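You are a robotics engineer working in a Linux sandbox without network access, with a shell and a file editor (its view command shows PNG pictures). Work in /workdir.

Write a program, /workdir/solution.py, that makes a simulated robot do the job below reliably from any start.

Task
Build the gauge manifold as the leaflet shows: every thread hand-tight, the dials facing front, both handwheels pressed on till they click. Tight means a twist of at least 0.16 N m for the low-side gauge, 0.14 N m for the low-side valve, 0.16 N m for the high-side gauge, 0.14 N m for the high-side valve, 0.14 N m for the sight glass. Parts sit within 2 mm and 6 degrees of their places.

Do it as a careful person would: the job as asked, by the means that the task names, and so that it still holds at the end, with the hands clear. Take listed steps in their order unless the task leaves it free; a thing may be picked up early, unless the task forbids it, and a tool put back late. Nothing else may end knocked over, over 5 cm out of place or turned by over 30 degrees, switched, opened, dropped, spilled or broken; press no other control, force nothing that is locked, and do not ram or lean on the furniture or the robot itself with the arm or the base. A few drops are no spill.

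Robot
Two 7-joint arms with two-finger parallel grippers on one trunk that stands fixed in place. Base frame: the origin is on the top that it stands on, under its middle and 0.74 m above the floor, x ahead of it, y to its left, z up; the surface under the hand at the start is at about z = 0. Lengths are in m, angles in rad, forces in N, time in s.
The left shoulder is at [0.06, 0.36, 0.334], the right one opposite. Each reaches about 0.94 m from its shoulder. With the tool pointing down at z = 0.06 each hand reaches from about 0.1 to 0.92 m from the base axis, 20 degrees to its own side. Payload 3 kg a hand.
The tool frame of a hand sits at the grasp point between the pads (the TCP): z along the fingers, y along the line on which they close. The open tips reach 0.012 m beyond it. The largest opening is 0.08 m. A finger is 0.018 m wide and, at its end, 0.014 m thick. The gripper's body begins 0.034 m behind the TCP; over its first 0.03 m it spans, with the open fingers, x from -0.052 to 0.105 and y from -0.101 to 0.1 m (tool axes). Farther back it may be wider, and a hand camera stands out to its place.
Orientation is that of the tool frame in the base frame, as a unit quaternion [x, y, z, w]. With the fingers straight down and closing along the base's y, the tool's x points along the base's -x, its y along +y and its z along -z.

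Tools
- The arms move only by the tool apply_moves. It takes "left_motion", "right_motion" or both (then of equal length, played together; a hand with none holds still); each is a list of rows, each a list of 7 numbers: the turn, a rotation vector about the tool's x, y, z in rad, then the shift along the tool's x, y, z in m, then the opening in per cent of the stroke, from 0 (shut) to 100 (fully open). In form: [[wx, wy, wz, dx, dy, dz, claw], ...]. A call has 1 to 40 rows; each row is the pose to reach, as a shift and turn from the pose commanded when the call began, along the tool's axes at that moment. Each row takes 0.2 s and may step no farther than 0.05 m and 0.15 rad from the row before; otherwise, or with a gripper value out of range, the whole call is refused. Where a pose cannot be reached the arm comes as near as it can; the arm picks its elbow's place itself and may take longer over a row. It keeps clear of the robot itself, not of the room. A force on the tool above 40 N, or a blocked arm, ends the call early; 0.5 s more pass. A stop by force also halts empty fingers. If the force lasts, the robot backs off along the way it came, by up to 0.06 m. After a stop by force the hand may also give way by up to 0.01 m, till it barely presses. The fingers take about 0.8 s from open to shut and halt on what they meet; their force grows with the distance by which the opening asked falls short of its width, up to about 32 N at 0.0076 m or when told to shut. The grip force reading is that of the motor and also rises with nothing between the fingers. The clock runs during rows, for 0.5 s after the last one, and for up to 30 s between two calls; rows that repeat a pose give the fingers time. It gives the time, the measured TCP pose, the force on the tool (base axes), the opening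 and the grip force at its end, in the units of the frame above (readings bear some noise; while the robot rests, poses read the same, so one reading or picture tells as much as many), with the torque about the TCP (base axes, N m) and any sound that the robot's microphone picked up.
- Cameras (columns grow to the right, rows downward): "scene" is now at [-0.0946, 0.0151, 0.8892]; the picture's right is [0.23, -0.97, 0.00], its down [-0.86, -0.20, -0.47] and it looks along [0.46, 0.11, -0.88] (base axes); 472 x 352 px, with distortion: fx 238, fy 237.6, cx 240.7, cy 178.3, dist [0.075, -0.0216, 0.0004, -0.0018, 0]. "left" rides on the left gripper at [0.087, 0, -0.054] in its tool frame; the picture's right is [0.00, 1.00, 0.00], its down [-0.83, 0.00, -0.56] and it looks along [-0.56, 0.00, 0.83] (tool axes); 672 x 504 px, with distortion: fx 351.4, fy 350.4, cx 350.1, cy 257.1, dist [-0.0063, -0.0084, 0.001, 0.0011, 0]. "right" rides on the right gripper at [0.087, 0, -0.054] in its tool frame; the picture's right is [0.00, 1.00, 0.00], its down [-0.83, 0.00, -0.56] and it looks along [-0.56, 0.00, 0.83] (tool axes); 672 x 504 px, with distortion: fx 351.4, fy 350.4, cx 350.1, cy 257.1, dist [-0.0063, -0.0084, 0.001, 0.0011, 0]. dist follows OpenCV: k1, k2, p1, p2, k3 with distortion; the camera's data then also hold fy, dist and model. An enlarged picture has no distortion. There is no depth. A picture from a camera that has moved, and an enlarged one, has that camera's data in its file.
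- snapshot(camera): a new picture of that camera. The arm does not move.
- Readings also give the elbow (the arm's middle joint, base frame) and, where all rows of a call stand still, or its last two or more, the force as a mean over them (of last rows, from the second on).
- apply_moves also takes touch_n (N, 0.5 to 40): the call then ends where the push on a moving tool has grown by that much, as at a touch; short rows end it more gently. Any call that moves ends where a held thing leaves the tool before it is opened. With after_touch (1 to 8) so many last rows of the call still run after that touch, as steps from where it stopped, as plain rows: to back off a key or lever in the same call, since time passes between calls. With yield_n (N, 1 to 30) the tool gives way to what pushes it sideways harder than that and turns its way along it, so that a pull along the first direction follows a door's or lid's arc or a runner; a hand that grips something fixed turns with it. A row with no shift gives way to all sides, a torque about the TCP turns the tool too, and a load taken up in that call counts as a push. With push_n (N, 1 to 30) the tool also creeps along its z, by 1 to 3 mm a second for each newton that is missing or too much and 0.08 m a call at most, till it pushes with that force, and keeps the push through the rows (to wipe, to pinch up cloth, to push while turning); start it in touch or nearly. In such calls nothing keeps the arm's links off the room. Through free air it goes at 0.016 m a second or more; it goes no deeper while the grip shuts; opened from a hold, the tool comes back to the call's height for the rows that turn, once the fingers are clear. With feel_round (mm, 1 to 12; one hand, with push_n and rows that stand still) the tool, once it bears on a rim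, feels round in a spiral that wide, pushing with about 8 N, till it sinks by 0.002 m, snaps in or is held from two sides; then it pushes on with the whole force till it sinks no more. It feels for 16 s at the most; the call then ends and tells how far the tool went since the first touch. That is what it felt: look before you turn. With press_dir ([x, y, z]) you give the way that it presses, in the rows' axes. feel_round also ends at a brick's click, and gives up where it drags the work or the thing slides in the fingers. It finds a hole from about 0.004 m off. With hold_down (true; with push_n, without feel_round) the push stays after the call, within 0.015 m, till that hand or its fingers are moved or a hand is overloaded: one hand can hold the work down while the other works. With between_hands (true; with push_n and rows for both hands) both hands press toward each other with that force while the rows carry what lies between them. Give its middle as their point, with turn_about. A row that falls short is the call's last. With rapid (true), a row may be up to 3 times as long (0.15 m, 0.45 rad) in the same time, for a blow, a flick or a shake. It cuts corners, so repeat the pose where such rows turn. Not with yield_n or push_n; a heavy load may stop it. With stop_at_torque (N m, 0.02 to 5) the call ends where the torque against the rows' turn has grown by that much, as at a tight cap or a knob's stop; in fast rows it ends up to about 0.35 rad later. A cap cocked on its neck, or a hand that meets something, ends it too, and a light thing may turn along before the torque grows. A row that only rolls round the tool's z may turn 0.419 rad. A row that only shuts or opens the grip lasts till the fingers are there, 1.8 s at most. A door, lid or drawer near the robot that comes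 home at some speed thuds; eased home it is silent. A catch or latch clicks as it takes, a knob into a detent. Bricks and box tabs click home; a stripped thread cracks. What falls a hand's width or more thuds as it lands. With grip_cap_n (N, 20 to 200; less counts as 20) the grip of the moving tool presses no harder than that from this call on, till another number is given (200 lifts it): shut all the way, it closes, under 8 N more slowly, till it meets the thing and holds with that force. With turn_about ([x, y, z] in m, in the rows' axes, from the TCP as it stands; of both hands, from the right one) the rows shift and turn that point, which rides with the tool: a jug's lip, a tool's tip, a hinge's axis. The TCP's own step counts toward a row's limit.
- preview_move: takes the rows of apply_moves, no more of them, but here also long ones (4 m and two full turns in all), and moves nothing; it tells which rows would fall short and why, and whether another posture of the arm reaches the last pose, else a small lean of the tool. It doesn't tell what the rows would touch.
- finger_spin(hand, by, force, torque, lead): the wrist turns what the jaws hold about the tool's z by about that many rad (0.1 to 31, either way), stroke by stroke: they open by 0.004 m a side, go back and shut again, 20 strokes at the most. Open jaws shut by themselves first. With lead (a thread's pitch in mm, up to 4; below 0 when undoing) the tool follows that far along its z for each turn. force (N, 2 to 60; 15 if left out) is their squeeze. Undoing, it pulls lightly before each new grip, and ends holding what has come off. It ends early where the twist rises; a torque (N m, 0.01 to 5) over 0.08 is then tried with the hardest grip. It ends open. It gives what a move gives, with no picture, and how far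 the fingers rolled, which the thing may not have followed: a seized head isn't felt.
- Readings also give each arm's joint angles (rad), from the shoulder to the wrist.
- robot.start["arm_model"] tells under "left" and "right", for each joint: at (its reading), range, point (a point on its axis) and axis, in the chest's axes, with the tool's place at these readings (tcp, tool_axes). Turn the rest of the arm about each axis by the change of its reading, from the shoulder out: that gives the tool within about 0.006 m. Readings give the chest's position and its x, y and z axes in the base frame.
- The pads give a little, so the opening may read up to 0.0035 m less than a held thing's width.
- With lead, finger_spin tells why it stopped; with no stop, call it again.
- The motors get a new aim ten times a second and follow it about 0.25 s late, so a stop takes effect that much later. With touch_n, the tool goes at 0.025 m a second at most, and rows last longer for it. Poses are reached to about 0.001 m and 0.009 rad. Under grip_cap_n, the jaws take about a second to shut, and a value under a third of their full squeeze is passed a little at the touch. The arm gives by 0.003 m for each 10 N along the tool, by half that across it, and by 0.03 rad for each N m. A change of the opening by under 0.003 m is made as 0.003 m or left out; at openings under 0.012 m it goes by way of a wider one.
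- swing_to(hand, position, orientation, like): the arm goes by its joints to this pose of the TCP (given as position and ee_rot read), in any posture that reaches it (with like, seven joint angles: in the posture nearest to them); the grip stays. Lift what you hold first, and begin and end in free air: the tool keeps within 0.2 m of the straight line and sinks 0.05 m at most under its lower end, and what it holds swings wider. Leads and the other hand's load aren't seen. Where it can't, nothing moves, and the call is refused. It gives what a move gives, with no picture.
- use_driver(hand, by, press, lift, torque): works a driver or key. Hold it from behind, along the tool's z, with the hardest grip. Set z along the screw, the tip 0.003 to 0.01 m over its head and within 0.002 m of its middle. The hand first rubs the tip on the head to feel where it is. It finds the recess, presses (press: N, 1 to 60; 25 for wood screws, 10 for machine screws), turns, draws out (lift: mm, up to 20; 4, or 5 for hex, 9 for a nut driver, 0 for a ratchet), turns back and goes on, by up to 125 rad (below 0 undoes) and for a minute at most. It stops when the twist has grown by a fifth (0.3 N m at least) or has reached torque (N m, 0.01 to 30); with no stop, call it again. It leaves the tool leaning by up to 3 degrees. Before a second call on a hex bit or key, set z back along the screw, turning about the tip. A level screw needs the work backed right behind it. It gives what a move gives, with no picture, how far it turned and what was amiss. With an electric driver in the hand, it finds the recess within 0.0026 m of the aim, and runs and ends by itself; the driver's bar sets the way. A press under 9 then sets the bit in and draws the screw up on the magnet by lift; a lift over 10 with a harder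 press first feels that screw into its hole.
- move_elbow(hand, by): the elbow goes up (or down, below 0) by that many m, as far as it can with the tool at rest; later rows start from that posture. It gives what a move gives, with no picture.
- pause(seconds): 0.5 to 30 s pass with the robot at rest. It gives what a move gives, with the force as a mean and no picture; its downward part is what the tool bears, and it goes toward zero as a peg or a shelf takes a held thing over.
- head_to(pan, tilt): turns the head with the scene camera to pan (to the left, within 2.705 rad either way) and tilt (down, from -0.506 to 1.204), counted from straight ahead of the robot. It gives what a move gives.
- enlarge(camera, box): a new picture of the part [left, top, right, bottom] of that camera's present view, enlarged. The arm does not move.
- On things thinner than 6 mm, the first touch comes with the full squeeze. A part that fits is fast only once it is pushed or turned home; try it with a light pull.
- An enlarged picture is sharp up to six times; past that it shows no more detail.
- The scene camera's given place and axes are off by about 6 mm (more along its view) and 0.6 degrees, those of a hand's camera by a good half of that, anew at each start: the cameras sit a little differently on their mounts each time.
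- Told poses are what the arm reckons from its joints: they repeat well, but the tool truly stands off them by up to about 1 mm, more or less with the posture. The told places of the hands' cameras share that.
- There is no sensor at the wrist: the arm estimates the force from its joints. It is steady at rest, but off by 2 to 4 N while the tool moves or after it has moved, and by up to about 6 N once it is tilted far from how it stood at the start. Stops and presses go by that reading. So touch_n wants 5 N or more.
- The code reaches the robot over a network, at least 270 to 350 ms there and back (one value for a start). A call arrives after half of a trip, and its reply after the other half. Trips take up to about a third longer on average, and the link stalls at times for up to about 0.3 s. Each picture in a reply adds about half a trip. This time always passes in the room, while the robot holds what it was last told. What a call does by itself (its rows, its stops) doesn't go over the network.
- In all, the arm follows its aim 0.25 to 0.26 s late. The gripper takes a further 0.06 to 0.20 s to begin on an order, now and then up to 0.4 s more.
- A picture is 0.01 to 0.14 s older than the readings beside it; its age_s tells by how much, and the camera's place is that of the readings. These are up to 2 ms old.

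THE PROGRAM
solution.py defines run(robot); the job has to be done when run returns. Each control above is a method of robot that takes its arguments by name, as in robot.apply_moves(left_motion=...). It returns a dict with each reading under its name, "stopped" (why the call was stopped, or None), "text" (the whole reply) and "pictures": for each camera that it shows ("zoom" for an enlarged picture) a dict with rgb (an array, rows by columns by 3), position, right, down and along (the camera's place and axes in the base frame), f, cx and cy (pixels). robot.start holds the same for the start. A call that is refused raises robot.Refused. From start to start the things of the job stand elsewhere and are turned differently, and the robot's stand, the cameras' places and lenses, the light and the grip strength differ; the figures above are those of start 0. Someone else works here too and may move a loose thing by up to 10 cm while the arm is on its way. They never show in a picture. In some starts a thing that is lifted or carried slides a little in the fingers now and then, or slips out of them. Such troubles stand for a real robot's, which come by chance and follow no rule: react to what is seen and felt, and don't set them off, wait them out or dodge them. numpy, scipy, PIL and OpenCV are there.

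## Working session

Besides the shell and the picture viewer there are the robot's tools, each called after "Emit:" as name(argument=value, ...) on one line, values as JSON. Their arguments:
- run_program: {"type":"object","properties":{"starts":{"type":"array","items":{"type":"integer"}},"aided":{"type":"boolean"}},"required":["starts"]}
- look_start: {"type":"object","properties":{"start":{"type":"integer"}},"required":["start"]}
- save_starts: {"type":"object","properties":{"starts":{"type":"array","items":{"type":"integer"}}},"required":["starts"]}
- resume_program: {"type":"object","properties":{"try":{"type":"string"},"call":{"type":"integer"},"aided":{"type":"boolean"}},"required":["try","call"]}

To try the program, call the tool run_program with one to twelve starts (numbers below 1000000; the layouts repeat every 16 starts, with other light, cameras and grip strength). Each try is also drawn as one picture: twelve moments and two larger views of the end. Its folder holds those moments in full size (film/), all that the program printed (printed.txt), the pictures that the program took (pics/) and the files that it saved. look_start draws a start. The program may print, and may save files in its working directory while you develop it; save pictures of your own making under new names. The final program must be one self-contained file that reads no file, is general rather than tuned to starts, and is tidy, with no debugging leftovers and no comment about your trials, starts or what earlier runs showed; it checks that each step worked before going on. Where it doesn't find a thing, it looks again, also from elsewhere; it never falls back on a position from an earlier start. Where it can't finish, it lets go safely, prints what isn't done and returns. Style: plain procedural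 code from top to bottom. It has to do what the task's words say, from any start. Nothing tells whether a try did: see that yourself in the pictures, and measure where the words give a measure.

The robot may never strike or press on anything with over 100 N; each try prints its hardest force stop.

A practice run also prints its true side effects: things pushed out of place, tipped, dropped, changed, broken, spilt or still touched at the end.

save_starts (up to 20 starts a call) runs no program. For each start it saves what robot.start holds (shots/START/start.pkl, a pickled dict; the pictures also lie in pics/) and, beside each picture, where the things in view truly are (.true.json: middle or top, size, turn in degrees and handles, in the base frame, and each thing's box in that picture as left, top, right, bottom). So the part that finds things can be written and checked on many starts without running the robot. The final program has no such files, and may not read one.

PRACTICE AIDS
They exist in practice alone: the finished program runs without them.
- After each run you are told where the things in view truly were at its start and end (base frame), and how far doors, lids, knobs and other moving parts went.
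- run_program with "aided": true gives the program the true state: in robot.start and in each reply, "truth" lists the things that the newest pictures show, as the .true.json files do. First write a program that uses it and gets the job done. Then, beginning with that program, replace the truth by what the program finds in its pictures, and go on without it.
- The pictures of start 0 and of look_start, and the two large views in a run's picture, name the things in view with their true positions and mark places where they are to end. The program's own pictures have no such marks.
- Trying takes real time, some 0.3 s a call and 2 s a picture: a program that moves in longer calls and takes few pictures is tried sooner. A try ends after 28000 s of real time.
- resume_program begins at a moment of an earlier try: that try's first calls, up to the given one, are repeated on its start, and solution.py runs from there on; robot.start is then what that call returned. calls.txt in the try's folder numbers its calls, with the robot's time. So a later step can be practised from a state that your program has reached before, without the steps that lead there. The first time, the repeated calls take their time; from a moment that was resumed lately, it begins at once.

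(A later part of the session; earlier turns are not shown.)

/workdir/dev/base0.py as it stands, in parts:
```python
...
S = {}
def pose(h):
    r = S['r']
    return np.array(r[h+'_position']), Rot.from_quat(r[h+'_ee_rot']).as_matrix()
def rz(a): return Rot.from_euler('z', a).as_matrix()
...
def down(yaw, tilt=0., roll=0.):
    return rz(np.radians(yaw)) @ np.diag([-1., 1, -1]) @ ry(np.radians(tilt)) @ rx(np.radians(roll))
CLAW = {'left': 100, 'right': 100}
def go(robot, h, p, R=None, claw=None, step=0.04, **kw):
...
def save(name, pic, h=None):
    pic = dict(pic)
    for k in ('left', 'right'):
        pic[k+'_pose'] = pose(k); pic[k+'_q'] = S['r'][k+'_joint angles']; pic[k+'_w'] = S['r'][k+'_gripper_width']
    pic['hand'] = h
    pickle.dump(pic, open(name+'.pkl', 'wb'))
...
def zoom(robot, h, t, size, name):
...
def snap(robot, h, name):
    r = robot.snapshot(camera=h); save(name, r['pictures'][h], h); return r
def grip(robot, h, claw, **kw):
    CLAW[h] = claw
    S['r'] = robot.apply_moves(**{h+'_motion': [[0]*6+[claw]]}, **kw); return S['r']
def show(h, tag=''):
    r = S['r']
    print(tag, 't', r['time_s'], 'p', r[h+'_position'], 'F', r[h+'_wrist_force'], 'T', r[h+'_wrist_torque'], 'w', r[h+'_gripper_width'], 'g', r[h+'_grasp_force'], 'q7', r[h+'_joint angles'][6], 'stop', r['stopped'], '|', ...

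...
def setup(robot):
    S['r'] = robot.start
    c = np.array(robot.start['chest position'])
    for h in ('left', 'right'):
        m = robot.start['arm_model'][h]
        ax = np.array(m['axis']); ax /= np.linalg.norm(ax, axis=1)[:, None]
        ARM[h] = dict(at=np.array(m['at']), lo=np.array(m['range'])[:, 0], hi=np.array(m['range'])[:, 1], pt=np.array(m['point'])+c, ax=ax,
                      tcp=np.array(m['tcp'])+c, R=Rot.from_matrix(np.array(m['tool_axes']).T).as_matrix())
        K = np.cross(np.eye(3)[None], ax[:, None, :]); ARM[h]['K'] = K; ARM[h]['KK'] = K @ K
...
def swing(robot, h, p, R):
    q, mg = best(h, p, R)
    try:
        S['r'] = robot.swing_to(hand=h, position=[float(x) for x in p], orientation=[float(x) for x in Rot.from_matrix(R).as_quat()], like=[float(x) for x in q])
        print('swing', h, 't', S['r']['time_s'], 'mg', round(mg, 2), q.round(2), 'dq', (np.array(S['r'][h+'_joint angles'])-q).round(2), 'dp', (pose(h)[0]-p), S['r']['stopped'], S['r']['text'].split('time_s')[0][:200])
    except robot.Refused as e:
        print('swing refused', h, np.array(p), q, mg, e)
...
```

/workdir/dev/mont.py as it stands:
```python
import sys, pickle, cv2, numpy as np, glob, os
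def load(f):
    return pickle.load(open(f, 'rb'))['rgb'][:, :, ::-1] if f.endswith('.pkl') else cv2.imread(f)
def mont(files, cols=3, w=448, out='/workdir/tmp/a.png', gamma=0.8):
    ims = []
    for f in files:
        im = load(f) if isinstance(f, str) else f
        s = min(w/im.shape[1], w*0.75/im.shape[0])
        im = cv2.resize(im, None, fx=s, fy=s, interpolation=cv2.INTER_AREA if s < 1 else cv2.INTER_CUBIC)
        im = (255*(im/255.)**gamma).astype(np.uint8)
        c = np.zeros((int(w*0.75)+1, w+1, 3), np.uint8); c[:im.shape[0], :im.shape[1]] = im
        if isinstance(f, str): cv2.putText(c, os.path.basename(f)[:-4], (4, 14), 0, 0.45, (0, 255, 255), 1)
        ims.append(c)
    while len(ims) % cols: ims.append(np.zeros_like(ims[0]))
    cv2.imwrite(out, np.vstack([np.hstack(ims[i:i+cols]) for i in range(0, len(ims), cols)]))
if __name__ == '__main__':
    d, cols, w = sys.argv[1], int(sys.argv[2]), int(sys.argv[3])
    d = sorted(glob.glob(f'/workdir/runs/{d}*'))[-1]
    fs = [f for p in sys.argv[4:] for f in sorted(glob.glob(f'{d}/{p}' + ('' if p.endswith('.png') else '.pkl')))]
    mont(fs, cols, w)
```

View /workdir/tmp/a.png

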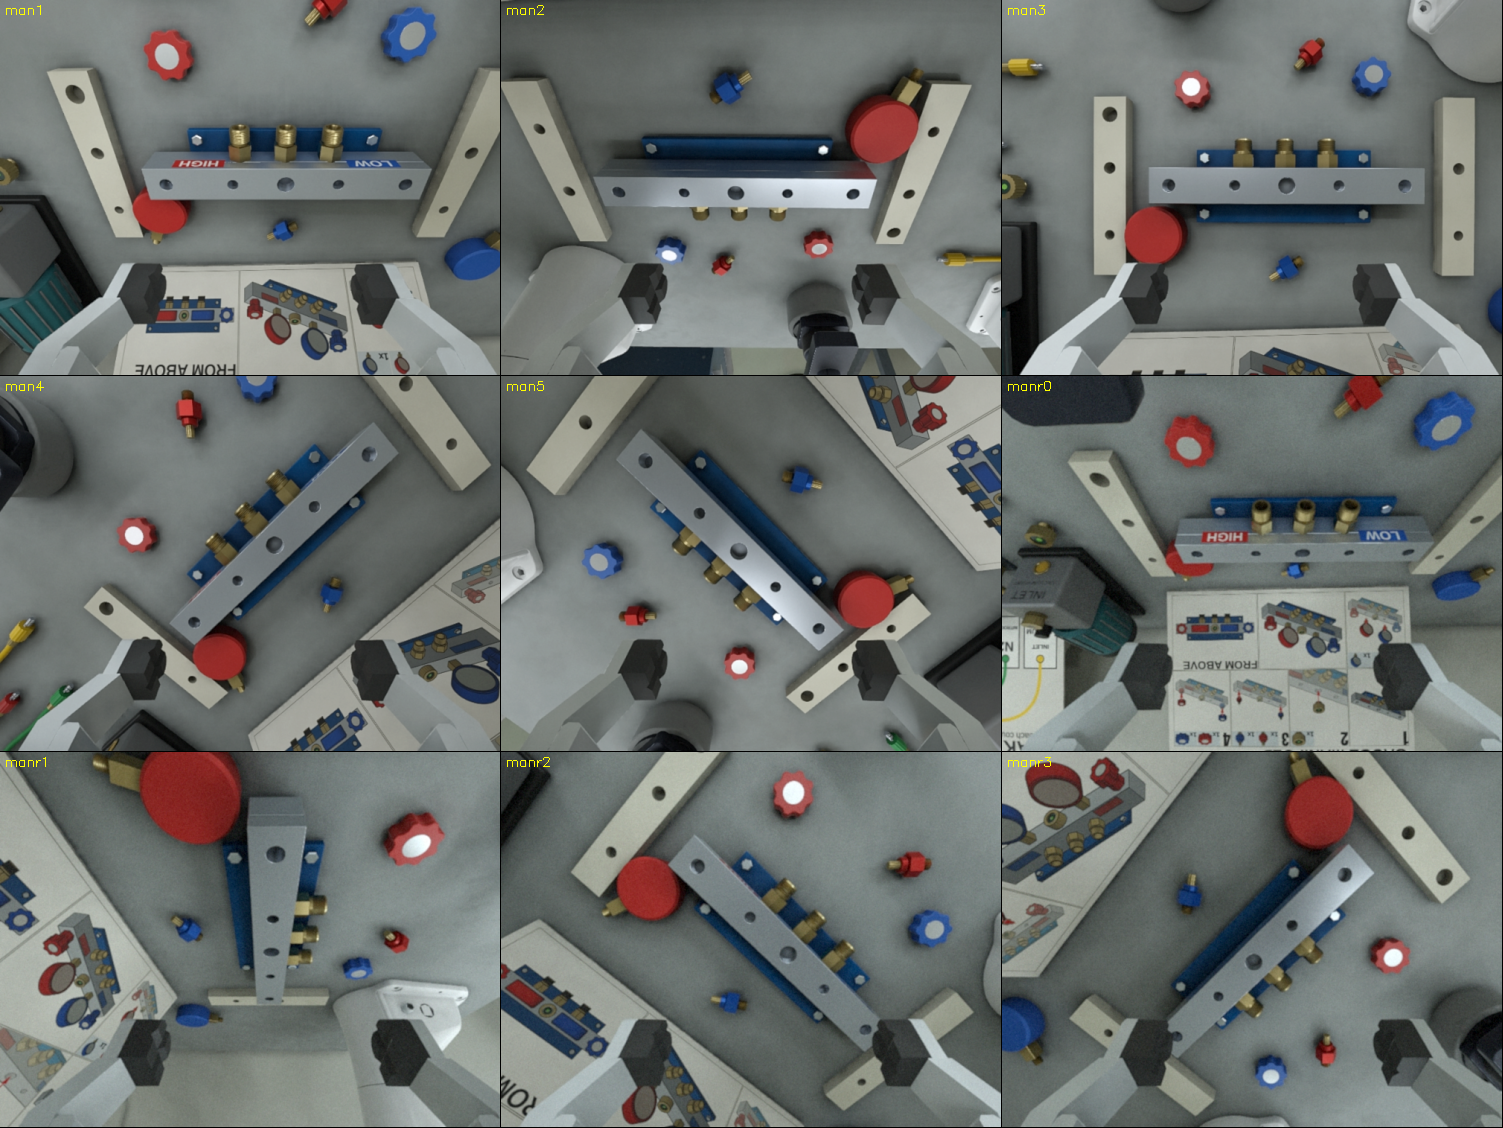

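```bash
cd /workdir; cat > dev/geo.py <<'EOF'
import numpy as np, cv2, pickle, glob
from scipy.spatial.transform import Rotation as Rot
from scipy.optimize import least_squares
from scipy.ndimage import map_coordinates, gaussian_filter
np.set_printoptions(precision=4, suppress=True, linewidth=150)
def L(run, n): return pickle.load(open(sorted(glob.glob(f'/workdir/runs/{run}*'))[-1]+f'/{n}.pkl', 'rb'))
def cam(pic, c=np.zeros(6)):
    A = Rot.from_matrix(np.array([pic['right'], pic['down'], pic['along']]).T).as_matrix()
    return pic['position'] + A @ c[:3], A @ Rot.from_rotvec(c[3:]).as_matrix()
def proj(pic, X, c=np.zeros(6)):
    o, A = cam(pic, c); v = (np.asarray(X) - o) @ A
    x, y = v[..., 0]/v[..., 2], v[..., 1]/v[..., 2]
    if 'dist' in pic:
        k1, k2, p1, p2, k3 = pic['dist']; r = x*x+y*y; s = 1+k1*r+k2*r*r+k3*r**3
        x, y = x*s+2*p1*x*y+p2*(r+2*x*x), y*s+p1*(r+2*y*y)+2*p2*x*y
    return np.stack([pic['cx']+pic['f']*x, pic['cy']+pic.get('fy', pic['f'])*y], -1)
def back(pic, uv, z, c=np.zeros(6)):
    o, A = cam(pic, c); uv = np.array(uv, float).reshape(-1, 1, 2)
    K = np.array([[pic['f'], 0, pic['cx']], [0, pic.get('fy', pic['f']), pic['cy']], [0, 0, 1]])
    n = cv2.undistortPoints(uv, K, np.array(pic.get('dist', np.zeros(5)), float))[:, 0]
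    d = np.c_[n, np.ones(len(n))] @ A.T
    return o + d*((z-o[2])/d[:, 2])[:, None]
def circ(c, r, n=24):
    a = np.arange(n)*2*np.pi/n
    return np.array(c)+r*np.c_[np.cos(a), np.sin(a), 0*a], np.c_[-np.sin(a), np.cos(a), 0*a]
def line(a, b, n=12):
    a, b = np.array(a, float), np.array(b, float)
    return a+np.linspace(.1, .9, n)[:, None]*(b-a), np.tile((b-a)/np.linalg.norm(b-a), (n, 1))
def rect(x0, x1, y0, y1, z, n=12):
    c = [(x0, y0, z), (x1, y0, z), (x1, y1, z), (x0, y1, z)]
    return [line(c[i], c[(i+1) % 4], n) for i in range(4)]
def edges(pic, P, T, c, rng):
    if 'sm' not in pic: pic['sm'] = np.sqrt(gaussian_filter(pic['rgb'].astype(float), (0.7, 0.7, 0))+5)
    u = proj(pic, P, c); t = proj(pic, P+1e-4*T, c)-u; t /= np.linalg.norm(t, axis=1)[:, None]; n = np.c_[t[:, 1], -t[:, 0]]
    s = np.arange(-rng-.5, rng+.51, 0.25); q = u[:, None]+s[None, :, None]*n[:, None]
    v = np.stack([map_coordinates(pic['sm'][..., k], [q[..., 1], q[..., 0]], order=1, mode='nearest') for k in range(3)], -1)
    g = np.linalg.norm(v[:, 4:]-v[:, :-4], axis=2); s = s[2:-2]
    i = (g*np.exp(-(s/rng)**2/2)).argmax(1); gm = g[np.arange(len(g)), i]
    w = np.maximum(g-0.7*gm[:, None], 0)*(np.abs(s-s[i][:, None]) < 1.6); d = (w*s).sum(1)/(w.sum(1)+1e-9)
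    H, W = pic['rgb'].shape[:2]
    ok = (u[:, 0] > 5) & (u[:, 0] < W-5) & (u[:, 1] > 5) & (u[:, 1] < H-5) & (gm > 0.3)
    return u+d[:, None]*n, n, ok
EOF
cat > dev/fit1.py <<'EOF'
from geo import *
pics = [L('005', n) for n in ['man1', 'man2', 'man3', 'man4', 'man5', 'manr0', 'manr1', 'manr2', 'manr3']]
k = 672/500
def tri(obs):
    return least_squares(lambda X: np.concatenate([proj(pics[i], X)-(np.array(u)-[501*(i % 3), 376*(i//3)])*k for i, u in obs]), [0.26, 0.1, 0.05]).x
print(tri([(0, (286, 184)), (1, (735, 192)), (2, (1286, 185)), (3, (275, 544)), (4, (738, 551))]))
print(tri([(0, (405, 184)), (1, (618, 191)), (2, (1404, 185)), (3, (369, 454)), (4, (645, 461))]))
print(tri([(0, (338, 184)), (1, (683, 192)), (2, (1338, 185)), (3, (314, 506)), (4, (699, 513))]))
print(tri([(0, (97, 153)), (1, (908, 193)), (2, (1109, 167)), (4, (842, 667))]))
print(tri([(0, (74, 93)), (1, (893, 232)), (2, (1109, 113)), (4, (805, 696))]))
print(back(pics[2], np.array([(1094, 97), (1125, 274), (1149, 168), (1424, 203),(1436,98),(1474,275)])*k-[1002*k, 0], 0.025))
print(back(pics[2], np.array([ (1149, 168), (1424, 203)])*k-[1002*k, 0], 0.07))
EOF
cd dev; python3 fit1.py
```

```text
[0.2536 0.1202 0.0423]
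[0.254  0.2359 0.0424]
[0.2537 0.171  0.0426]
[ 0.2334 -0.0716  0.013 ]
[ 0.1738 -0.0716  0.0135]
[[ 0.1594 -0.0832  0.025 ]
 [ 0.3467 -0.0497  0.025 ]
 [ 0.2348 -0.0242  0.025 ]
 [ 0.2713  0.2648  0.025 ]
 [ 0.1603  0.2777  0.025 ]
 [ 0.3476  0.3186  0.025 ]]
[[ 0.2387 -0.0046  0.07  ]
 [ 0.2693  0.237   0.07  ]]
```

```bash
cd /workdir; cat > dev/fit2.py <<'EOF'
from geo import *
from mont import mont
pics = [L('005', n) for n in ['man1', 'man2', 'man3', 'man4', 'man5', 'manr0', 'manr1', 'manr2', 'manr3']]
names = 'cx cy H hw hl a b r0 r1 r2 Hr ry rx0 rx1 rw g1 g2 g3 rg rv rs ly'.split()
x0 = [.2536, .12, .0425, .016, .136, .051, .116, .008, .005, .006, .013, .192, -.098, .098, .017, .052, -.02, -.08, .005, .0065, .008, .193]
def model(x):
    d = dict(zip(names, x)); globals().update(d)
    m = rect(cx-hw, cx+hw, cy-hl, cy+hl, H)
    m += [circ((cx, cy+y, H), r) for y, r in ((0, r0), (a, r1), (-a, r1), (b, r2), (-b, r2))]
    for y in (cy-ry, cy+ly):
        m += rect(cx+rx0, cx+rx1, y-rw, y+rw, Hr, 6)
        m += [circ((cx+g1, y, Hr), rg), circ((cx+g2, y, Hr), rv)]
    m += [circ((cx+g3, cy-ry, Hr), rs)]
    return np.vstack([p for p, t in m]), np.vstack([t for p, t in m])
x = np.r_[x0, np.zeros(12)]; N = len(x0)
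def cc(x, p): return x[N:N+6] if p['hand'] == 'left' else x[N+6:]
for rng in (9, 7, 5, 4, 3, 2, 2, 2):
    P, T = model(x[:N]); E = [edges(p, P, T, cc(x, p), rng) for p in pics]
    def res(x):
        P, T = model(x[:N])
        return np.concatenate([((proj(p, P, cc(x, p))-e[0])*e[1]).sum(1)[e[2]] for p, e in zip(pics, E)]+[x[N:]/np.tile([.003]*3+[.006]*3, 2)])
    s = least_squares(res, x, loss='cauchy', f_scale=rng/4, x_scale=1e-3); x = s.x
    print(rng, np.median(abs(s.fun)))
print({n: round(float(v)*1000, 2) for n, v in zip(names, x)}); print(x[N:].reshape(2, 6)*1000)
np.save('cal0.npy', x[N:].reshape(2, 6))
ims = []
for p in pics[2:8:3]+pics[1:2]+pics[8:]:
    im = cv2.resize(p['rgb'][:, :, ::-1], None, fx=2, fy=2, interpolation=cv2.INTER_CUBIC)
    for u in proj(p, model(x[:N])[0], cc(x, p)): cv2.circle(im, tuple(np.round((u*2+.5)*8).astype(int).tolist()), 12, (0, 255, 0), -1, cv2.LINE_AA, 3)
    ims.append(im)
mont(ims, 2, 750)
EOF
cd dev; python3 fit2.py
```

```text
9 0.5173476640763552
7 0.38041465936789925
5 0.34686845706218966
4 0.33680377060097305
3 0.3126851963523225
2 0.2678453815183966
2 0.2799185949691728
2 0.27661006426486684
{'cx': 254.02, 'cy': 120.89, 'H': 46.31, 'hw': 18.74, 'hl': 141.61, 'a': 53.33, 'b': 121.01, 'r0': 8.4, 'r1': 5.16, 'r2': 6.35, 'Hr': 16.01, 'ry': 199.73, 'rx0': -102.44, 'rx1': 102.89, 'rw': 18.62, 'g1': 56.66, 'g2': -20.18, 'g3': -81.69, 'rg': 5.2, 'rv': 6.36, 'rs': 8.37, 'ly': 199.87}
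[[  1.0221   0.0981 -14.6543  -5.05     1.3957  -1.8904]
 [ -3.0873   1.1777  -4.5972  -4.8524  -4.9111   3.7146]]
```

View /workdir/tmp/a.png

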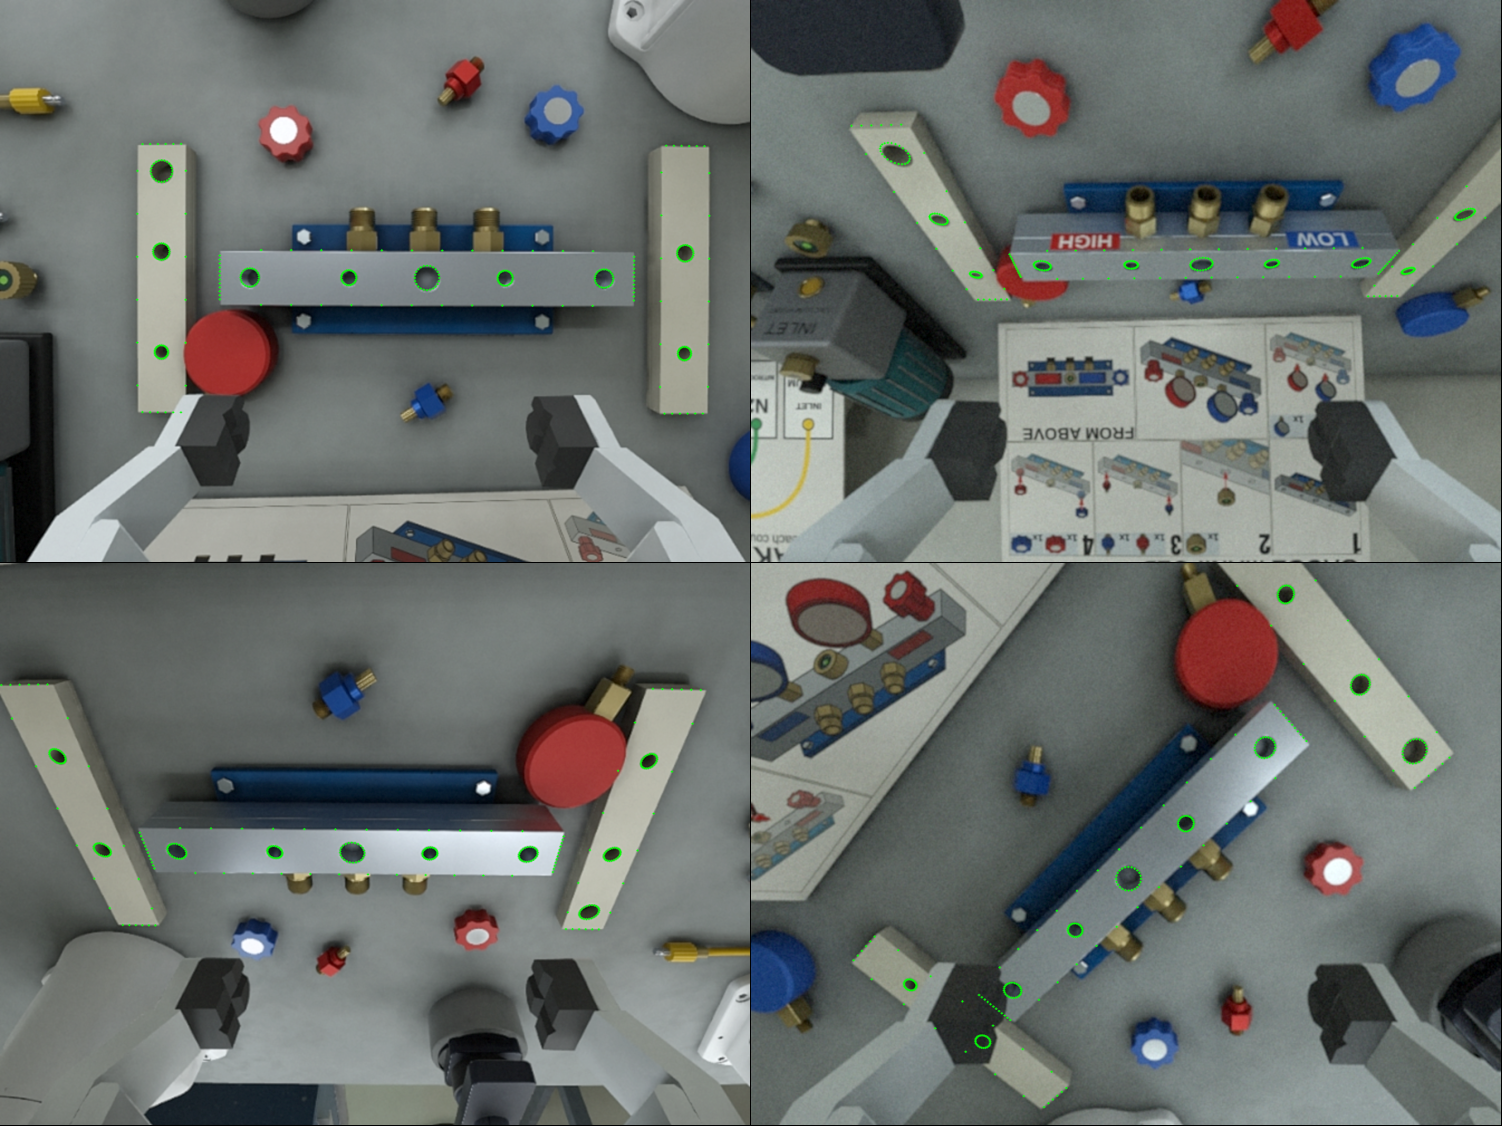

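```bash
cd /workdir; sed -i 's/+\[x\[N:\]\/np.tile/+[(x[[11,21]]-.195)*1e6, x[N:]\/np.tile/' dev/fit2.py; (cd dev; python3 fit2.py | tail -3)
cat >> dev/base0.py <<'EOF'
def tr(name, r=None):
    r = r or S['r']
    for t in r.get('truth') or []:
        if t['name'] == name: print('   TRUTH', name, t['centre'], 'yaw', t['yaw'], 'tilt', t['tilt'], t['foot_top_z'], {k: v for k, v in t.items() if k not in ('name', 'centre', 'size', 'yaw', 'tilt', 'foot_top_z', 'box')}); return t
def mv(robot, h, rows, tag='', **kw):
    S['r'] = robot.apply_moves(**{h+'_motion': [[float(x) for x in r] for r in rows]}, **kw); show(h, tag); return S['r']
def zt(robot, h, name, size=0.07, off=0.008):
    p, R = pose(h); return zoom(robot, h, p+R[:, 2]*off, size, name)
EOF
cat > dev/e3.py <<'EOF'
def run(robot):
    setup(robot); h = 'right'
    go(robot, 'left', [0.35, 0.4, 0.35], down(0))
    go(robot, h, [0.3, -0.2, 0.3], down(0))
    go(robot, h, [0.256, -0.191, 0.08], down(0), claw=60)
    go(robot, h, [0.256, -0.191, 0.0235], down(0), step=0.015)
    zt(robot, h, 'a0')
    grip(robot, h, 0); show(h, 'grip')
    go(robot, h, [0.256, -0.191, 0.12], down(0)); tr('sight glass', zt(robot, h, 'a1'))
    go(robot, h, [0.255, 0.12, 0.12], down(0))
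    go(robot, h, [0.255, 0.12, 0.075], down(0), step=0.015); tr('sight glass', zt(robot, h, 'a2')); show(h)
    go(robot, h, [0.255, 0.12, 0.055], down(0), step=0.001, touch_n=5); show(h, 'touch'); tr('sight glass', zt(robot, h, 'a3'))
    mv(robot, h, [[0]*7]*5, 'push', push_n=6); tr('sight glass', zt(robot, h, 'a4'))
    for i in range(6):
        S['r'] = robot.finger_spin(hand=h, by=6.28, lead=1.5, torque=0.2); show(h, 'spin'); tr('sight glass', zt(robot, h, f'b{i}'))
    go(robot, h, [0.255, 0.12, 0.12], down(0), claw=60); zt(robot, h, 'c', 0.1, 0.06)
EOF
cat dev/base0.py dev/e3.py > solution.py
```

```text
{'cx': 254.15, 'cy': 120.29, 'H': 46.45, 'hw': 18.32, 'hl': 138.39, 'a': 52.11, 'b': 118.24, 'r0': 8.23, 'r1': 5.05, 'r2': 6.21, 'Hr': 17.14, 'ry': 195.0, 'rx0': -99.91, 'rx1': 100.49, 'rw': 18.18, 'g1': 55.34, 'g2': -19.63, 'g3': -79.65, 'rg': 5.07, 'rv': 6.18, 'rs': 8.14, 'ly': 195.0}
[[ 1.0496  0.0528 -8.6501 -5.4537  1.2791 -1.8937]
 [-2.7567  0.9078  1.3823 -5.4438 -5.4477  3.8605]]
```

Emit:
run_program(starts=[0], aided=true)

```text
start 0: the program ran to its end; ended at 49 s after 29 calls; force stops 1, the hardest at 114 N; side effects: none; picture: runs/006_start0/film.png
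truly, at the start (base frame, m): sight glass middle [0.256, -0.191, 0.011], turned -19.0 degrees; low-side valve middle [0.349, 0.123, 0.011], turned -58.0 degrees; high-side valve middle [0.106, 0.148, 0.011], turned -44.0 degrees; low-side handwheel middle [0.129, 0.219, 0.008], turned -48.0 degrees; high-side handwheel middle [0.145, 0.016, 0.008], turned 65.0 degrees; low-side gauge middle [0.388, 0.4, 0.013], turned 67.0 degrees; high-side gauge middle [0.323, -0.028, 0.013], turned -110.0 degrees; leaflet middle [0.518, 0.118, 0.133], turned -88.0 degrees; blue coupling middle [0.252, -0.312, 0.008], turned -173.0 degrees; green coupling middle [0.207, -0.227, 0.008], turned -173.0 degrees; hose chart middle [0.539, -0.5, 0.133], turned -90.0 degrees
truly, at the end (base frame, m): sight glass middle [0.211, -0.126, 0.012], turned -2.0 degrees; low-side valve middle [0.349, 0.123, 0.011], turned -58.0 degrees; high-side valve middle [0.106, 0.148, 0.011], turned -44.0 degrees; low-side handwheel middle [0.129, 0.219, 0.008], turned -48.0 degrees; high-side handwheel middle [0.145, 0.016, 0.008], turned 65.0 degrees; low-side gauge middle [0.388, 0.4, 0.013], turned 67.0 degrees; high-side gauge middle [0.323, -0.028, 0.013], turned -110.0 degrees; leaflet middle [0.518, 0.118, 0.133], turned -88.0 degrees; yellow coupling middle [0.117, -0.182, 0.008], turned -173.0 degrees; green coupling middle [0.207, -0.227, 0.008], turned -173.0 degrees; red coupling middle [0.162, -0.292, 0.008], turned -173.0 degrees; blue coupling middle [0.252, -0.312, 0.008], turned -173.0 degrees
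): the force on the tool changed by as much as was asked; the commanded pose now lies on the row's line, as far along as the tool got
   TRUTH sight glass [0.211, -0.126, 0.012] yaw -2.0 tilt 53 [-0.01, 0.034] {}
push t 29.4 p [0.2552, 0.1203, 0.0579] F [-0.1, 0.9, 8.2] T [-0.24, 0.04, 0.15] w 0.0 g 23.1 q7 1.459 stop None | stops so far: 1, the hardest at 114 N
   TRUTH sight glass [0.211, -0.126, 0.012] yaw -2.0 tilt 53 [-0.01, 0.034] {}
spin t 32.3 p [0.2545, 0.1199, 0.0576] F [1.4, 1.8, 1.8] T [-0.19, 0.1, 0.15] w 0.0 g 22.8 q7 1.461 stop the jaws are shut, and hold nothing | stops so far: 1, the hardest at 114 N / fingers rolled: 0.0 / strokes: 0 / stopped: the jaws are shut, and hold nothing
   TRUTH sight glass [0.211, -0.126, 0.012] yaw -2.0 tilt 53 [-0.01, 0.034] {}
spin t 35.4 p [0.2545, 0.1199, 0.0576] F [1.5, 1.9, 1.8] T [-0.19, 0.09, 0.14] w 0.0 g 23.5 q7 1.461 stop the jaws are shut, and hold nothing | stops so far: 1, the hardest at 114 N / fingers rolled: 0.0 / strokes: 0 / stopped: the jaws are shut, and hold nothing
   TRUTH sight glass [0.211, -0.126, 0.012] yaw -2.0 tilt 53 [-0.01, 0.034] {}
spin t 38.2 p [0.2545, 0.1199, 0.0576] F [1.5, 2.0, 1.7] T [-0.18, 0.09, 0.16] w 0.0 g 23.1 q7 1.461 stop the jaws are shut, and hold nothing | stops so far: 1, the hardest at 114 N / fingers rolled: 0.0 / strokes: 0 / stopped: the jaws are shut, and hold nothing
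   TRUTH sight glass [0.211, -0.126, 0.012] yaw -2.0 tilt 53 [-0.01, 0.034] {}
spin t 41.1 p [0.2545, 0.1199, 0.0576] F [1.5, 2.0, 1.7] T [-0.2, 0.07, 0.15] w 0.0 g 23.3 q7 1.461 stop the jaws are shut, and hold nothing | stops so far: 1, the hardest at 114 N / fingers rolled: 0.0 / strokes: 0 / stopped: the jaws are shut, and hold nothing
   TRUTH sight glass [0.211, -0.126, 0.012] yaw -2.0 tilt 53 [-0.01, 0.034] {}
spin t 44.0 p [0.2545, 0.1199, 0.0576] F [1.6, 1.9, 1.8] T [-0.21, 0.09, 0.16] w 0.0 g 23.4 q7 1.461 stop the jaws are shut, and hold nothing | stops so far: 1, the hardest at 114 N / fingers rolled: 0.0 / strokes: 0 / stopped: the jaws are shut, and hold nothing
   TRUTH sight glass [0.211, -0.126, 0.012] yaw -2.0 tilt 53 [-0.01, 0.034] {}
spin t 46.9 p [0.2545, 0.1199, 0.0576] F [1.5, 1.9, 1.7] T [-0.19, 0.09, 0.16] w 0.0 g 22.6 q7 1.461 stop the jaws are shut, and hold nothing | stops so far: 1, the hardest at 114 N / fingers rolled: 0.0 / strokes: 0 / stopped: the jaws are shut, and hold nothing
   TRUTH sight glass [0.211, -0.126, 0.012] yaw -2.0 tilt 53 [-0.01, 0.034] {}
```

```bash
cd /workdir; head -c 1500 runs/006_start0/printed.txt; python3 dev/mont.py 006 3 400 a0 a1 'film/0[1-4]*.png'; python3 -c "
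import pickle
print(pickle.load(open('runs/006_start0/a0.pkl','rb'))['right_pose'])"
```

```text
go right [ 0.256  -0.191   0.0235] err 0.0193 0.0 stopped in row 4 (right hand): the force on the tool passed its limit at 114 N (the readings are from after the stop); the commanded pose is now the measured one 
grip t 11.4 p [0.2557, -0.1904, 0.0429] F [1.1, -0.3, -0.4] T [-0.03, 0.15, 0.16] w 0.0 g 23.1 q7 -0.318 stop None | stops so far: 1, the hardest at 114 N
   TRUTH sight glass [0.211, -0.126, 0.012] yaw -2.0 tilt 53 [-0.01, 0.034] {}
go right [0.255 0.12  0.12 ] err 0.194 0.003 None 
   TRUTH sight glass [0.211, -0.126, 0.012] yaw -2.0 tilt 53 [-0.01, 0.034] {}
 t 21.7 p [0.2549, 0.1192, 0.0747] F [-0.2, 1.2, -0.1] T [-0.16, -0.01, 0.13] w 0.0 g 22.8 q7 1.436 stop None | stops so far: 1, the hardest at 114 N
go right [0.255 0.12  0.055] err 0.0029 0.0 stopped in row 19 (right hand): the force on the tool changed by as much as was asked; the commanded pose now lies on the row's line, as far along as the tool got 
touch t 27.0 p [0.2552, 0.1203, 0.0579] F [0.8, 2.7, 3.1] T [-0.17, 0.04, 0.15] w 0.0 g 23.5 q7 1.459 stop stopped in row 19 (right hand): the force on the tool changed by as much as was asked; the commanded pose now lies on the row's line, as far along as the tool got | stops so far: 1, the hardest at 114 N / stopped in row 19 (right hand): the force on the tool changed by as much as was asked; the commanded pose now lies on the row's line, as far along as the tool got
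   TRUTH sight glass [0.211, -0.126, 0.012] yaw -2.0 tilt 53 [-0.01, 0.034] {}
push t 29.4(array([ 0.2559, -0.1905,  0.0428]), array([[-1.,  0.,  0.],
       [ 0.,  1.,  0.],
       [ 0.,  0., -1.]]))
```

View /workdir/tmp/a.png

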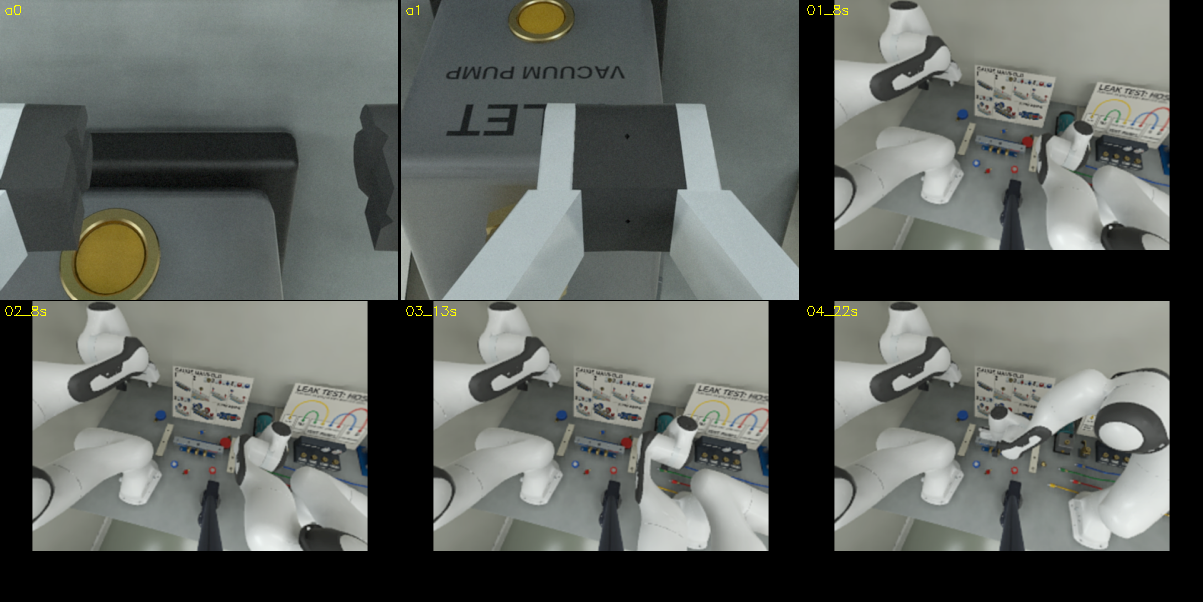

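```bash
cd /workdir; head -6 runs/006_start0/calls.txt; cat > dev/e4.py <<'EOF'
def run(robot):
    setup(robot); h = 'right'
    show(h); print(S['r']['right_joint angles'], S['r']['right_elbow'])
    tr('sight glass', snap(robot, h, 's0'))
    r = robot.enlarge(camera='scene', box=[260, 170, 380, 260]); save('s1', r['pictures']['zoom']); tr('sight glass', r)
    CLAW[h] = 60
    go(robot, h, [0.256, -0.191, 0.0235], down(0), step=0.002, touch_n=6); show(h)
    tr('sight glass', snap(robot, h, 's2'))
    swing(robot, 'left', np.array([0.27, 0.1, 0.1]), down(-90, -30)); snap(robot, 'left', 's3'); zoom(robot, 'left', [0.28, -0.2, 0.06], 0.3, 's4')
EOF
cat dev/base0.py dev/e4.py > solution.py
```

```text
1 2.2 s apply_moves
2 4.1 s apply_moves
3 7.6 s apply_moves
4 9.2 s apply_moves
5 9.6 s enlarge
6 11.4 s apply_moves
```

Emit:
resume_program(try="006_start0", call=3, aided=true)

```text
start 0: the program crashed; ended at 19 s after 6 calls; force stops 0; side effects: none; picture: runs/007_start0/film.png
truly, at the start (base frame, m): sight glass middle [0.256, -0.191, 0.011], turned -19.0 degrees; low-side valve middle [0.349, 0.123, 0.011], turned -58.0 degrees; high-side valve middle [0.106, 0.148, 0.011], turned -44.0 degrees; low-side handwheel middle [0.129, 0.219, 0.008], turned -48.0 degrees; high-side handwheel middle [0.145, 0.016, 0.008], turned 65.0 degrees; low-side gauge middle [0.388, 0.4, 0.013], turned 67.0 degrees; high-side gauge middle [0.323, -0.028, 0.013], turned -110.0 degrees; leaflet middle [0.518, 0.118, 0.133], turned -88.0 degrees; blue coupling middle [0.252, -0.312, 0.008], turned -173.0 degrees; green coupling middle [0.207, -0.227, 0.008], turned -173.0 degrees; hose chart middle [0.539, -0.5, 0.133], turned -90.0 degrees
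truly, at the end (base frame, m): sight glass middle [0.211, -0.126, 0.012], turned -2.0 degrees; low-side valve middle [0.349, 0.123, 0.011], turned -58.0 degrees; high-side valve middle [0.106, 0.148, 0.011], turned -44.0 degrees; low-side handwheel middle [0.129, 0.219, 0.008], turned -48.0 degrees; high-side handwheel middle [0.145, 0.016, 0.008], turned 65.0 degrees; low-side gauge middle [0.388, 0.4, 0.013], turned 67.0 degrees; high-side gauge middle [0.323, -0.028, 0.013], turned -110.0 degrees; green coupling middle [0.207, -0.227, 0.008], turned -173.0 degrees; blue coupling middle [0.252, -0.312, 0.008], turned -173.0 degrees; yellow coupling middle [0.117, -0.182, 0.008], turned -173.0 degrees; red coupling middle [0.162, -0.292, 0.008], turned -173.0 degrees; leaflet middle [0.518, 0.118, 0.133], turned -88.0 degrees; hose chart middle [0.539, -0.5, 0.133], turned -90.0 degrees
 t 7.6 p [0.2549, -0.1901, 0.0809] F [1.4, 3.3, -0.9] T [-0.4, 0.11, 0.17] w 0.0481 g 0.0 q7 -0.208 stop None | 
[-0.382, -0.894, 1.646, 3.007, 1.536, 0.894, -0.208] [-0.141, -0.1901, 0.5269]
   TRUTH sight glass [0.211, -0.126, 0.012] yaw -1.0 tilt 55 [-0.01, 0.035] {}
   TRUTH sight glass [0.211, -0.126, 0.012] yaw -2.0 tilt 53 [-0.01, 0.034] {}
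go right [ 0.256  -0.191   0.0235] err 0.0194 0.002 stopped in row 22 (right hand): the force on the tool changed by as much as was asked; the commanded pose now lies on the row's line, as far along as the tool got 
 t 13.9 p [0.2558, -0.1905, 0.0429] F [0.1, 1.1, 1.1] T [-0.14, 0.01, 0.22] w 0.0481 g 0.1 q7 -0.318 stop stopped in row 22 (right hand): the force on the tool changed by as much as was asked; the commanded pose now lies on the row's line, as far along as the tool got | stopped in row 22 (right hand): the force on the tool changed by as much as was asked; the commanded pose now lies on the row's line, as far along as the tool got
   TRUTH sight glass [0.211, -0.126, 0.012] yaw -2.0 tilt 53 [-0.01, 0.034] {}
swing left t 18.7 mg 0.18 [ 1.07 -0.04 -0.13  2.86  1.93  0.31 -2.51] dq [-0.13 -0.    0.13 -0.    0.01 -0.   -0.01] dp [-0.0003  0.0001 -0.0001] None 
Traceback (most recent call last):
  File "solution.py", line 124, in run
    swing(robot, 'left', np.array([0.27, 0.1, 0.1]), down(-90, -30)); snap(robot, 'left', 's3'); zoom(robot, 'left', [0.28, -0.2, 0.06], 0.3, 's4')
                                                                                                 ~~~~^^^^^^^^^^^^^^^^^^^^^^^^^^^^^^^^^^^^^^^^^^^^^^
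  File "solution.py", line 38, in zoom
    p, R = pose(h); c = robot.start['pictures'][h]
                        ~~~~~~~~~~~~~~~~~~~~~~~^^^
KeyError: 'left'
```

```bash
cd /workdir; sed -i "s/c = robot.start\['pictures'\]\[h\]/c = LENS/; s/^CLAW = /LENS = dict(f=351.4, cx=350.1, cy=257.1)\nCLAW = /" dev/base0.py; sed -i "s/^    c = np.array(robot.start\['chest position'\])/    LENS.update(robot.start['pictures'].get('left', {}))\n&/" dev/base0.py; python3 dev/mont.py 007 2 600 s0 s1 s2 s3
```

```text
(no output)
```

View /workdir/tmp/a.png

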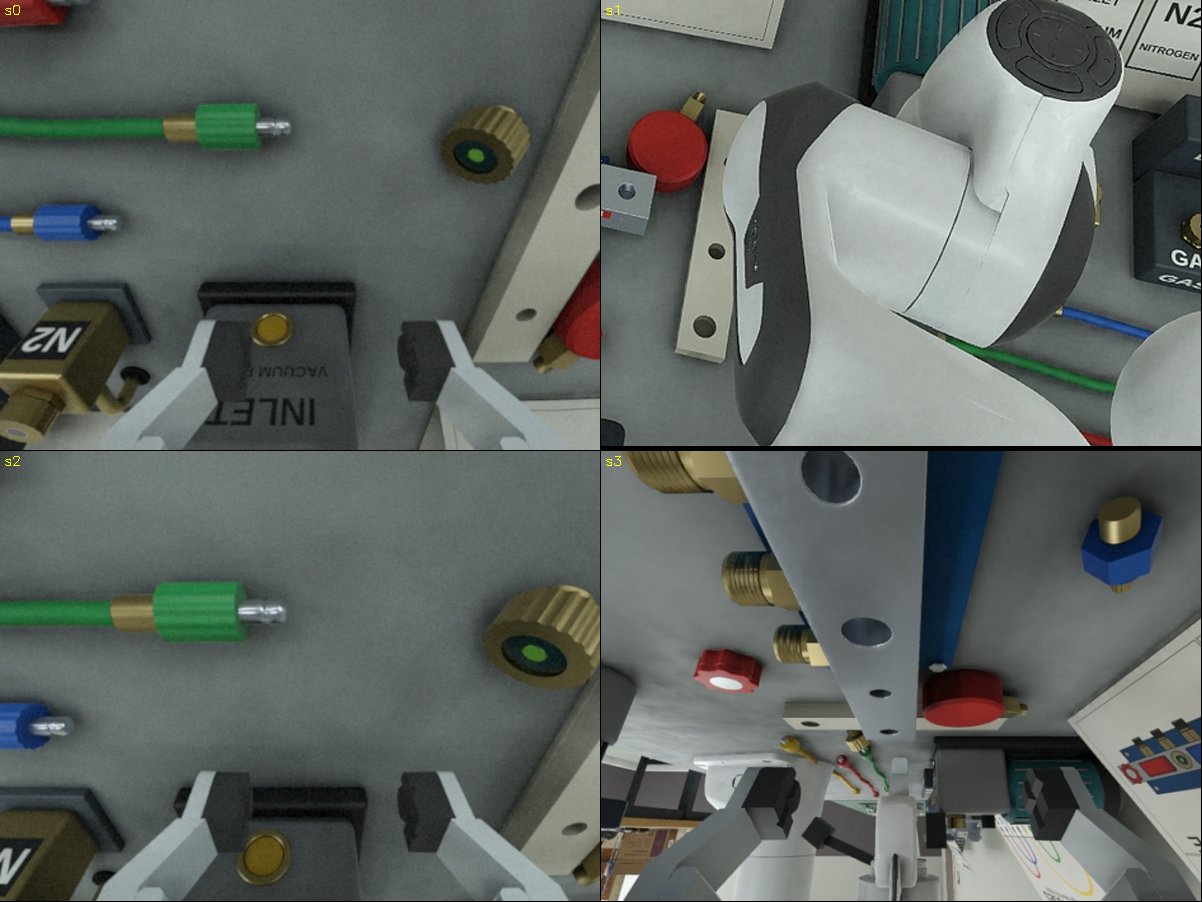

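```bash
cd /workdir; cat >> dev/base0.py <<'EOF'
def where(robot, name):
    return tr(name, robot.enlarge(camera='scene', box=[100, 50, 420, 290]))
EOF
cat > dev/e3.py <<'EOF'
def run(robot):
    setup(robot); h = 'right'; n = 'sight glass'
    go(robot, 'left', [0.35, 0.4, 0.35], down(0))
    R = down(90)
    swing(robot, h, np.array([0.243, -0.004, 0.2]), R)
    go(robot, h, [0.243, -0.004, 0.08], R, claw=60)
    c = tr(n, snap(robot, h, 's'))['centre']
    go(robot, h, [c[0], c[1], 0.08], R)
    go(robot, h, [c[0], c[1], 0.0235], R, step=0.005, touch_n=8)
    zt(robot, h, 'a0')
    grip(robot, h, 0); show(h, 'grip')
    go(robot, h, [c[0], c[1], 0.09], R); tr(n, zt(robot, h, 'a1'))
    go(robot, h, [0.355, -0.03, 0.09], R)
    go(robot, h, [0.355, -0.03, 0.075], R, step=0.015); tr(n, zt(robot, h, 'a2')); show(h)
    go(robot, h, [0.355, -0.03, 0.055], R, step=0.001, touch_n=5); show(h, 'touch'); tr(n, zt(robot, h, 'a3'))
    mv(robot, h, [[0]*7]*5, 'push', push_n=6); tr(n, zt(robot, h, 'a4'))
    for i in range(6):
        S['r'] = robot.finger_spin(hand=h, by=6.28, lead=1.5, torque=0.2); show(h, 'spin'); tr(n, zt(robot, h, f'b{i}'))
    go(robot, h, [0.355, -0.03, 0.12], R, claw=60); zt(robot, h, 'c', 0.1, 0.06)
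EOF
sed -i "s/' \/ '.join(l for l in r\['text'\].split('\\\\n') if not l.startswith(('left', 'right', 'chest', 'head', 'time_s'))))/' \/ '.join(l for l in r['text'].split('\\\\n') if not l.startswith(('left', 'right', 'chest', 'head', 'time_s', 'stopped'))))/; s/'stop', r\['stopped'\], '|'/'stop', str(r['stopped'])[:110], '|'/" dev/base0.py
sed -i "s/if e > 0.003 or a > 0.02 or S\['r'\]\['stopped'\]: print.*/if e > 0.003 or a > 0.02 or S['r']['stopped']: print('go', h, np.array(p), 'err', round(e, 4), round(a, 3), str(S['r']['stopped'])[:70])/" dev/base0.py
cat dev/base0.py dev/e3.py > solution.py
```

```text
(no output)
```

Emit:
run_program(starts=[4], aided=true)

```text
start 4: the program ran to its end; ended at 159 s after 31 calls; force stops 0; side effects: none; picture: runs/008_start4/film.png
truly, at the start (base frame, m): sight glass middle [0.243, -0.004, 0.011], turned 21.0 degrees; low-side valve middle [0.164, 0.191, 0.011], turned 127.0 degrees; high-side valve middle [0.452, -0.002, 0.011], turned 118.0 degrees; low-side handwheel middle [0.201, 0.106, 0.008], turned -106.0 degrees; high-side handwheel middle [0.221, -0.127, 0.008], turned -77.0 degrees; low-side gauge middle [0.41, 0.165, 0.052], turned -90.0 degrees; high-side gauge middle [0.399, -0.172, 0.046], turned -81.0 degrees; leaflet middle [0.613, -0.076, 0.133], turned -89.0 degrees; hose chart middle [0.639, -0.65, 0.133], turned -90.0 degrees; blue coupling middle [0.352, -0.462, 0.008], turned -173.0 degrees; green coupling middle [0.307, -0.377, 0.008], turned -173.0 degrees
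truly, at the end (base frame, m): sight glass middle [0.355, -0.03, 0.048], turned -164.0 degrees; low-side valve middle [0.164, 0.191, 0.011], turned 127.0 degrees; high-side valve middle [0.452, -0.002, 0.011], turned 118.0 degrees; low-side handwheel middle [0.201, 0.106, 0.008], turned -106.0 degrees; high-side handwheel middle [0.221, -0.127, 0.008], turned -77.0 degrees; low-side gauge middle [0.41, 0.165, 0.052], turned -90.0 degrees; high-side gauge middle [0.399, -0.172, 0.046], turned -81.0 degrees; leaflet middle [0.613, -0.076, 0.133], turned -89.0 degrees; yellow coupling middle [0.217, -0.332, 0.008], turned -173.0 degrees; green coupling middle [0.307, -0.377, 0.008], turned -173.0 degrees; red coupling middle [0.262, -0.442, 0.008], turned -173.0 degrees; blue coupling middle [0.352, -0.462, 0.008], turned -173.0 degrees
23] F [-0.5, -0.3, 0.2] T [-0.01, -0.07, 0.0] w 0.0268 g 23.0 q7 -0.398 stop None | 
   TRUTH sight glass [0.243, -0.006, 0.078] yaw 20.0 tilt 2 [0.067, 0.09] {}
   TRUTH sight glass [0.355, -0.031, 0.063] yaw 21.0 tilt 2 [0.051, 0.075] {}
 t 19.1 p [0.3545, -0.0296, 0.0746] F [-1.8, -0.1, 0.0] T [0.03, -0.25, 0.02] w 0.0268 g 23.2 q7 -0.742 stop None | 
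go right [ 0.355 -0.03   0.055] err 0.0128 0.003 stopped in row 10 (right hand): the force on the tool changed by as mu
touch t 22.5 p [0.3546, -0.0292, 0.0678] F [0.2, 0.2, 1.0] T [0.02, 0.0, -0.05] w 0.0268 g 23.0 q7 -0.733 stop stopped in row 10 (right hand): the force on the tool changed by as much as was asked; the commanded pose now  | 
   TRUTH sight glass [0.355, -0.03, 0.056] yaw 20.0 tilt 2 [0.044, 0.067] {}
push t 24.8 p [0.3548, -0.0294, 0.065] F [0.1, 3.3, -0.2] T [0.12, 0.03, 0.03] w 0.0268 g 22.8 q7 -0.737 stop None | 
   TRUTH sight glass [0.355, -0.03, 0.053] yaw 21.0 tilt 2 [0.042, 0.065] {}
spin t 44.7 p [0.3548, -0.0296, 0.0636] F [-1.4, -0.9, 0.3] T [0.07, -0.26, -0.12] w 0.0418 g 0.0 q7 2.07 stop None | fingers rolled: 6.283 / strokes: 3
   TRUTH sight glass [0.355, -0.03, 0.051] yaw 24.0 tilt 0 [0.04, 0.062] {}
spin t 74.0 p [0.3548, -0.0302, 0.0628] F [-0.7, 0.5, 0.8] T [0.05, 0.06, 0.01] w 0.0418 g 0.1 q7 2.07 stop None | fingers rolled: 6.283 / strokes: 3
   TRUTH sight glass [0.355, -0.03, 0.05] yaw 23.0 tilt 0 [0.039, 0.061] {}
spin t 103.0 p [0.3546, -0.0299, 0.062] F [-1.4, -0.8, 0.9] T [0.06, -0.13, -0.24] w 0.0417 g 0.1 q7 2.07 stop None | fingers rolled: 6.283 / strokes: 3
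   TRUTH sight glass [0.355, -0.03, 0.049] yaw 23.0 tilt 0 [0.038, 0.06] {}
spin t 128.6 p [0.3557, -0.0308, 0.0612] F [-1.6, -0.6, 0.2] T [-0.02, -0.28, -0.3] w 0.0416 g 0.1 q7 1.155 stop the twist at the wrist rose to the torque asked for | fingers rolled: 2.478 / strokes: 3
   TRUTH sight glass [0.355, -0.03, 0.048] yaw -159.0 tilt 0 [0.037, 0.059] {}
spin t 141.4 p [0.3557, -0.031, 0.061] F [-1.9, -0.9, 1.3] T [0.15, -0.15, -0.11] w 0.0416 g 0.0 q7 1.208 stop the twist at the wrist rose to the torque asked for | fingers rolled: 0.035 / strokes: 2
   TRUTH sight glass [0.355, -0.03, 0.048] yaw -162.0 tilt 0 [0.037, 0.059] {}
spin t 153.6 p [0.3559, -0.0311, 0.0608] F [-1.0, 0.4, -1.0] T [-0.05, -0.15, -0.13] w 0.0416 g 0.1 q7 1.234 stop the twist at the wrist rose to the torque asked for | fingers rolled: 0.017 / strokes: 2
   TRUTH sight glass [0.355, -0.03, 0.048] yaw -164.0 tilt 0 [0.037, 0.059] {}
```

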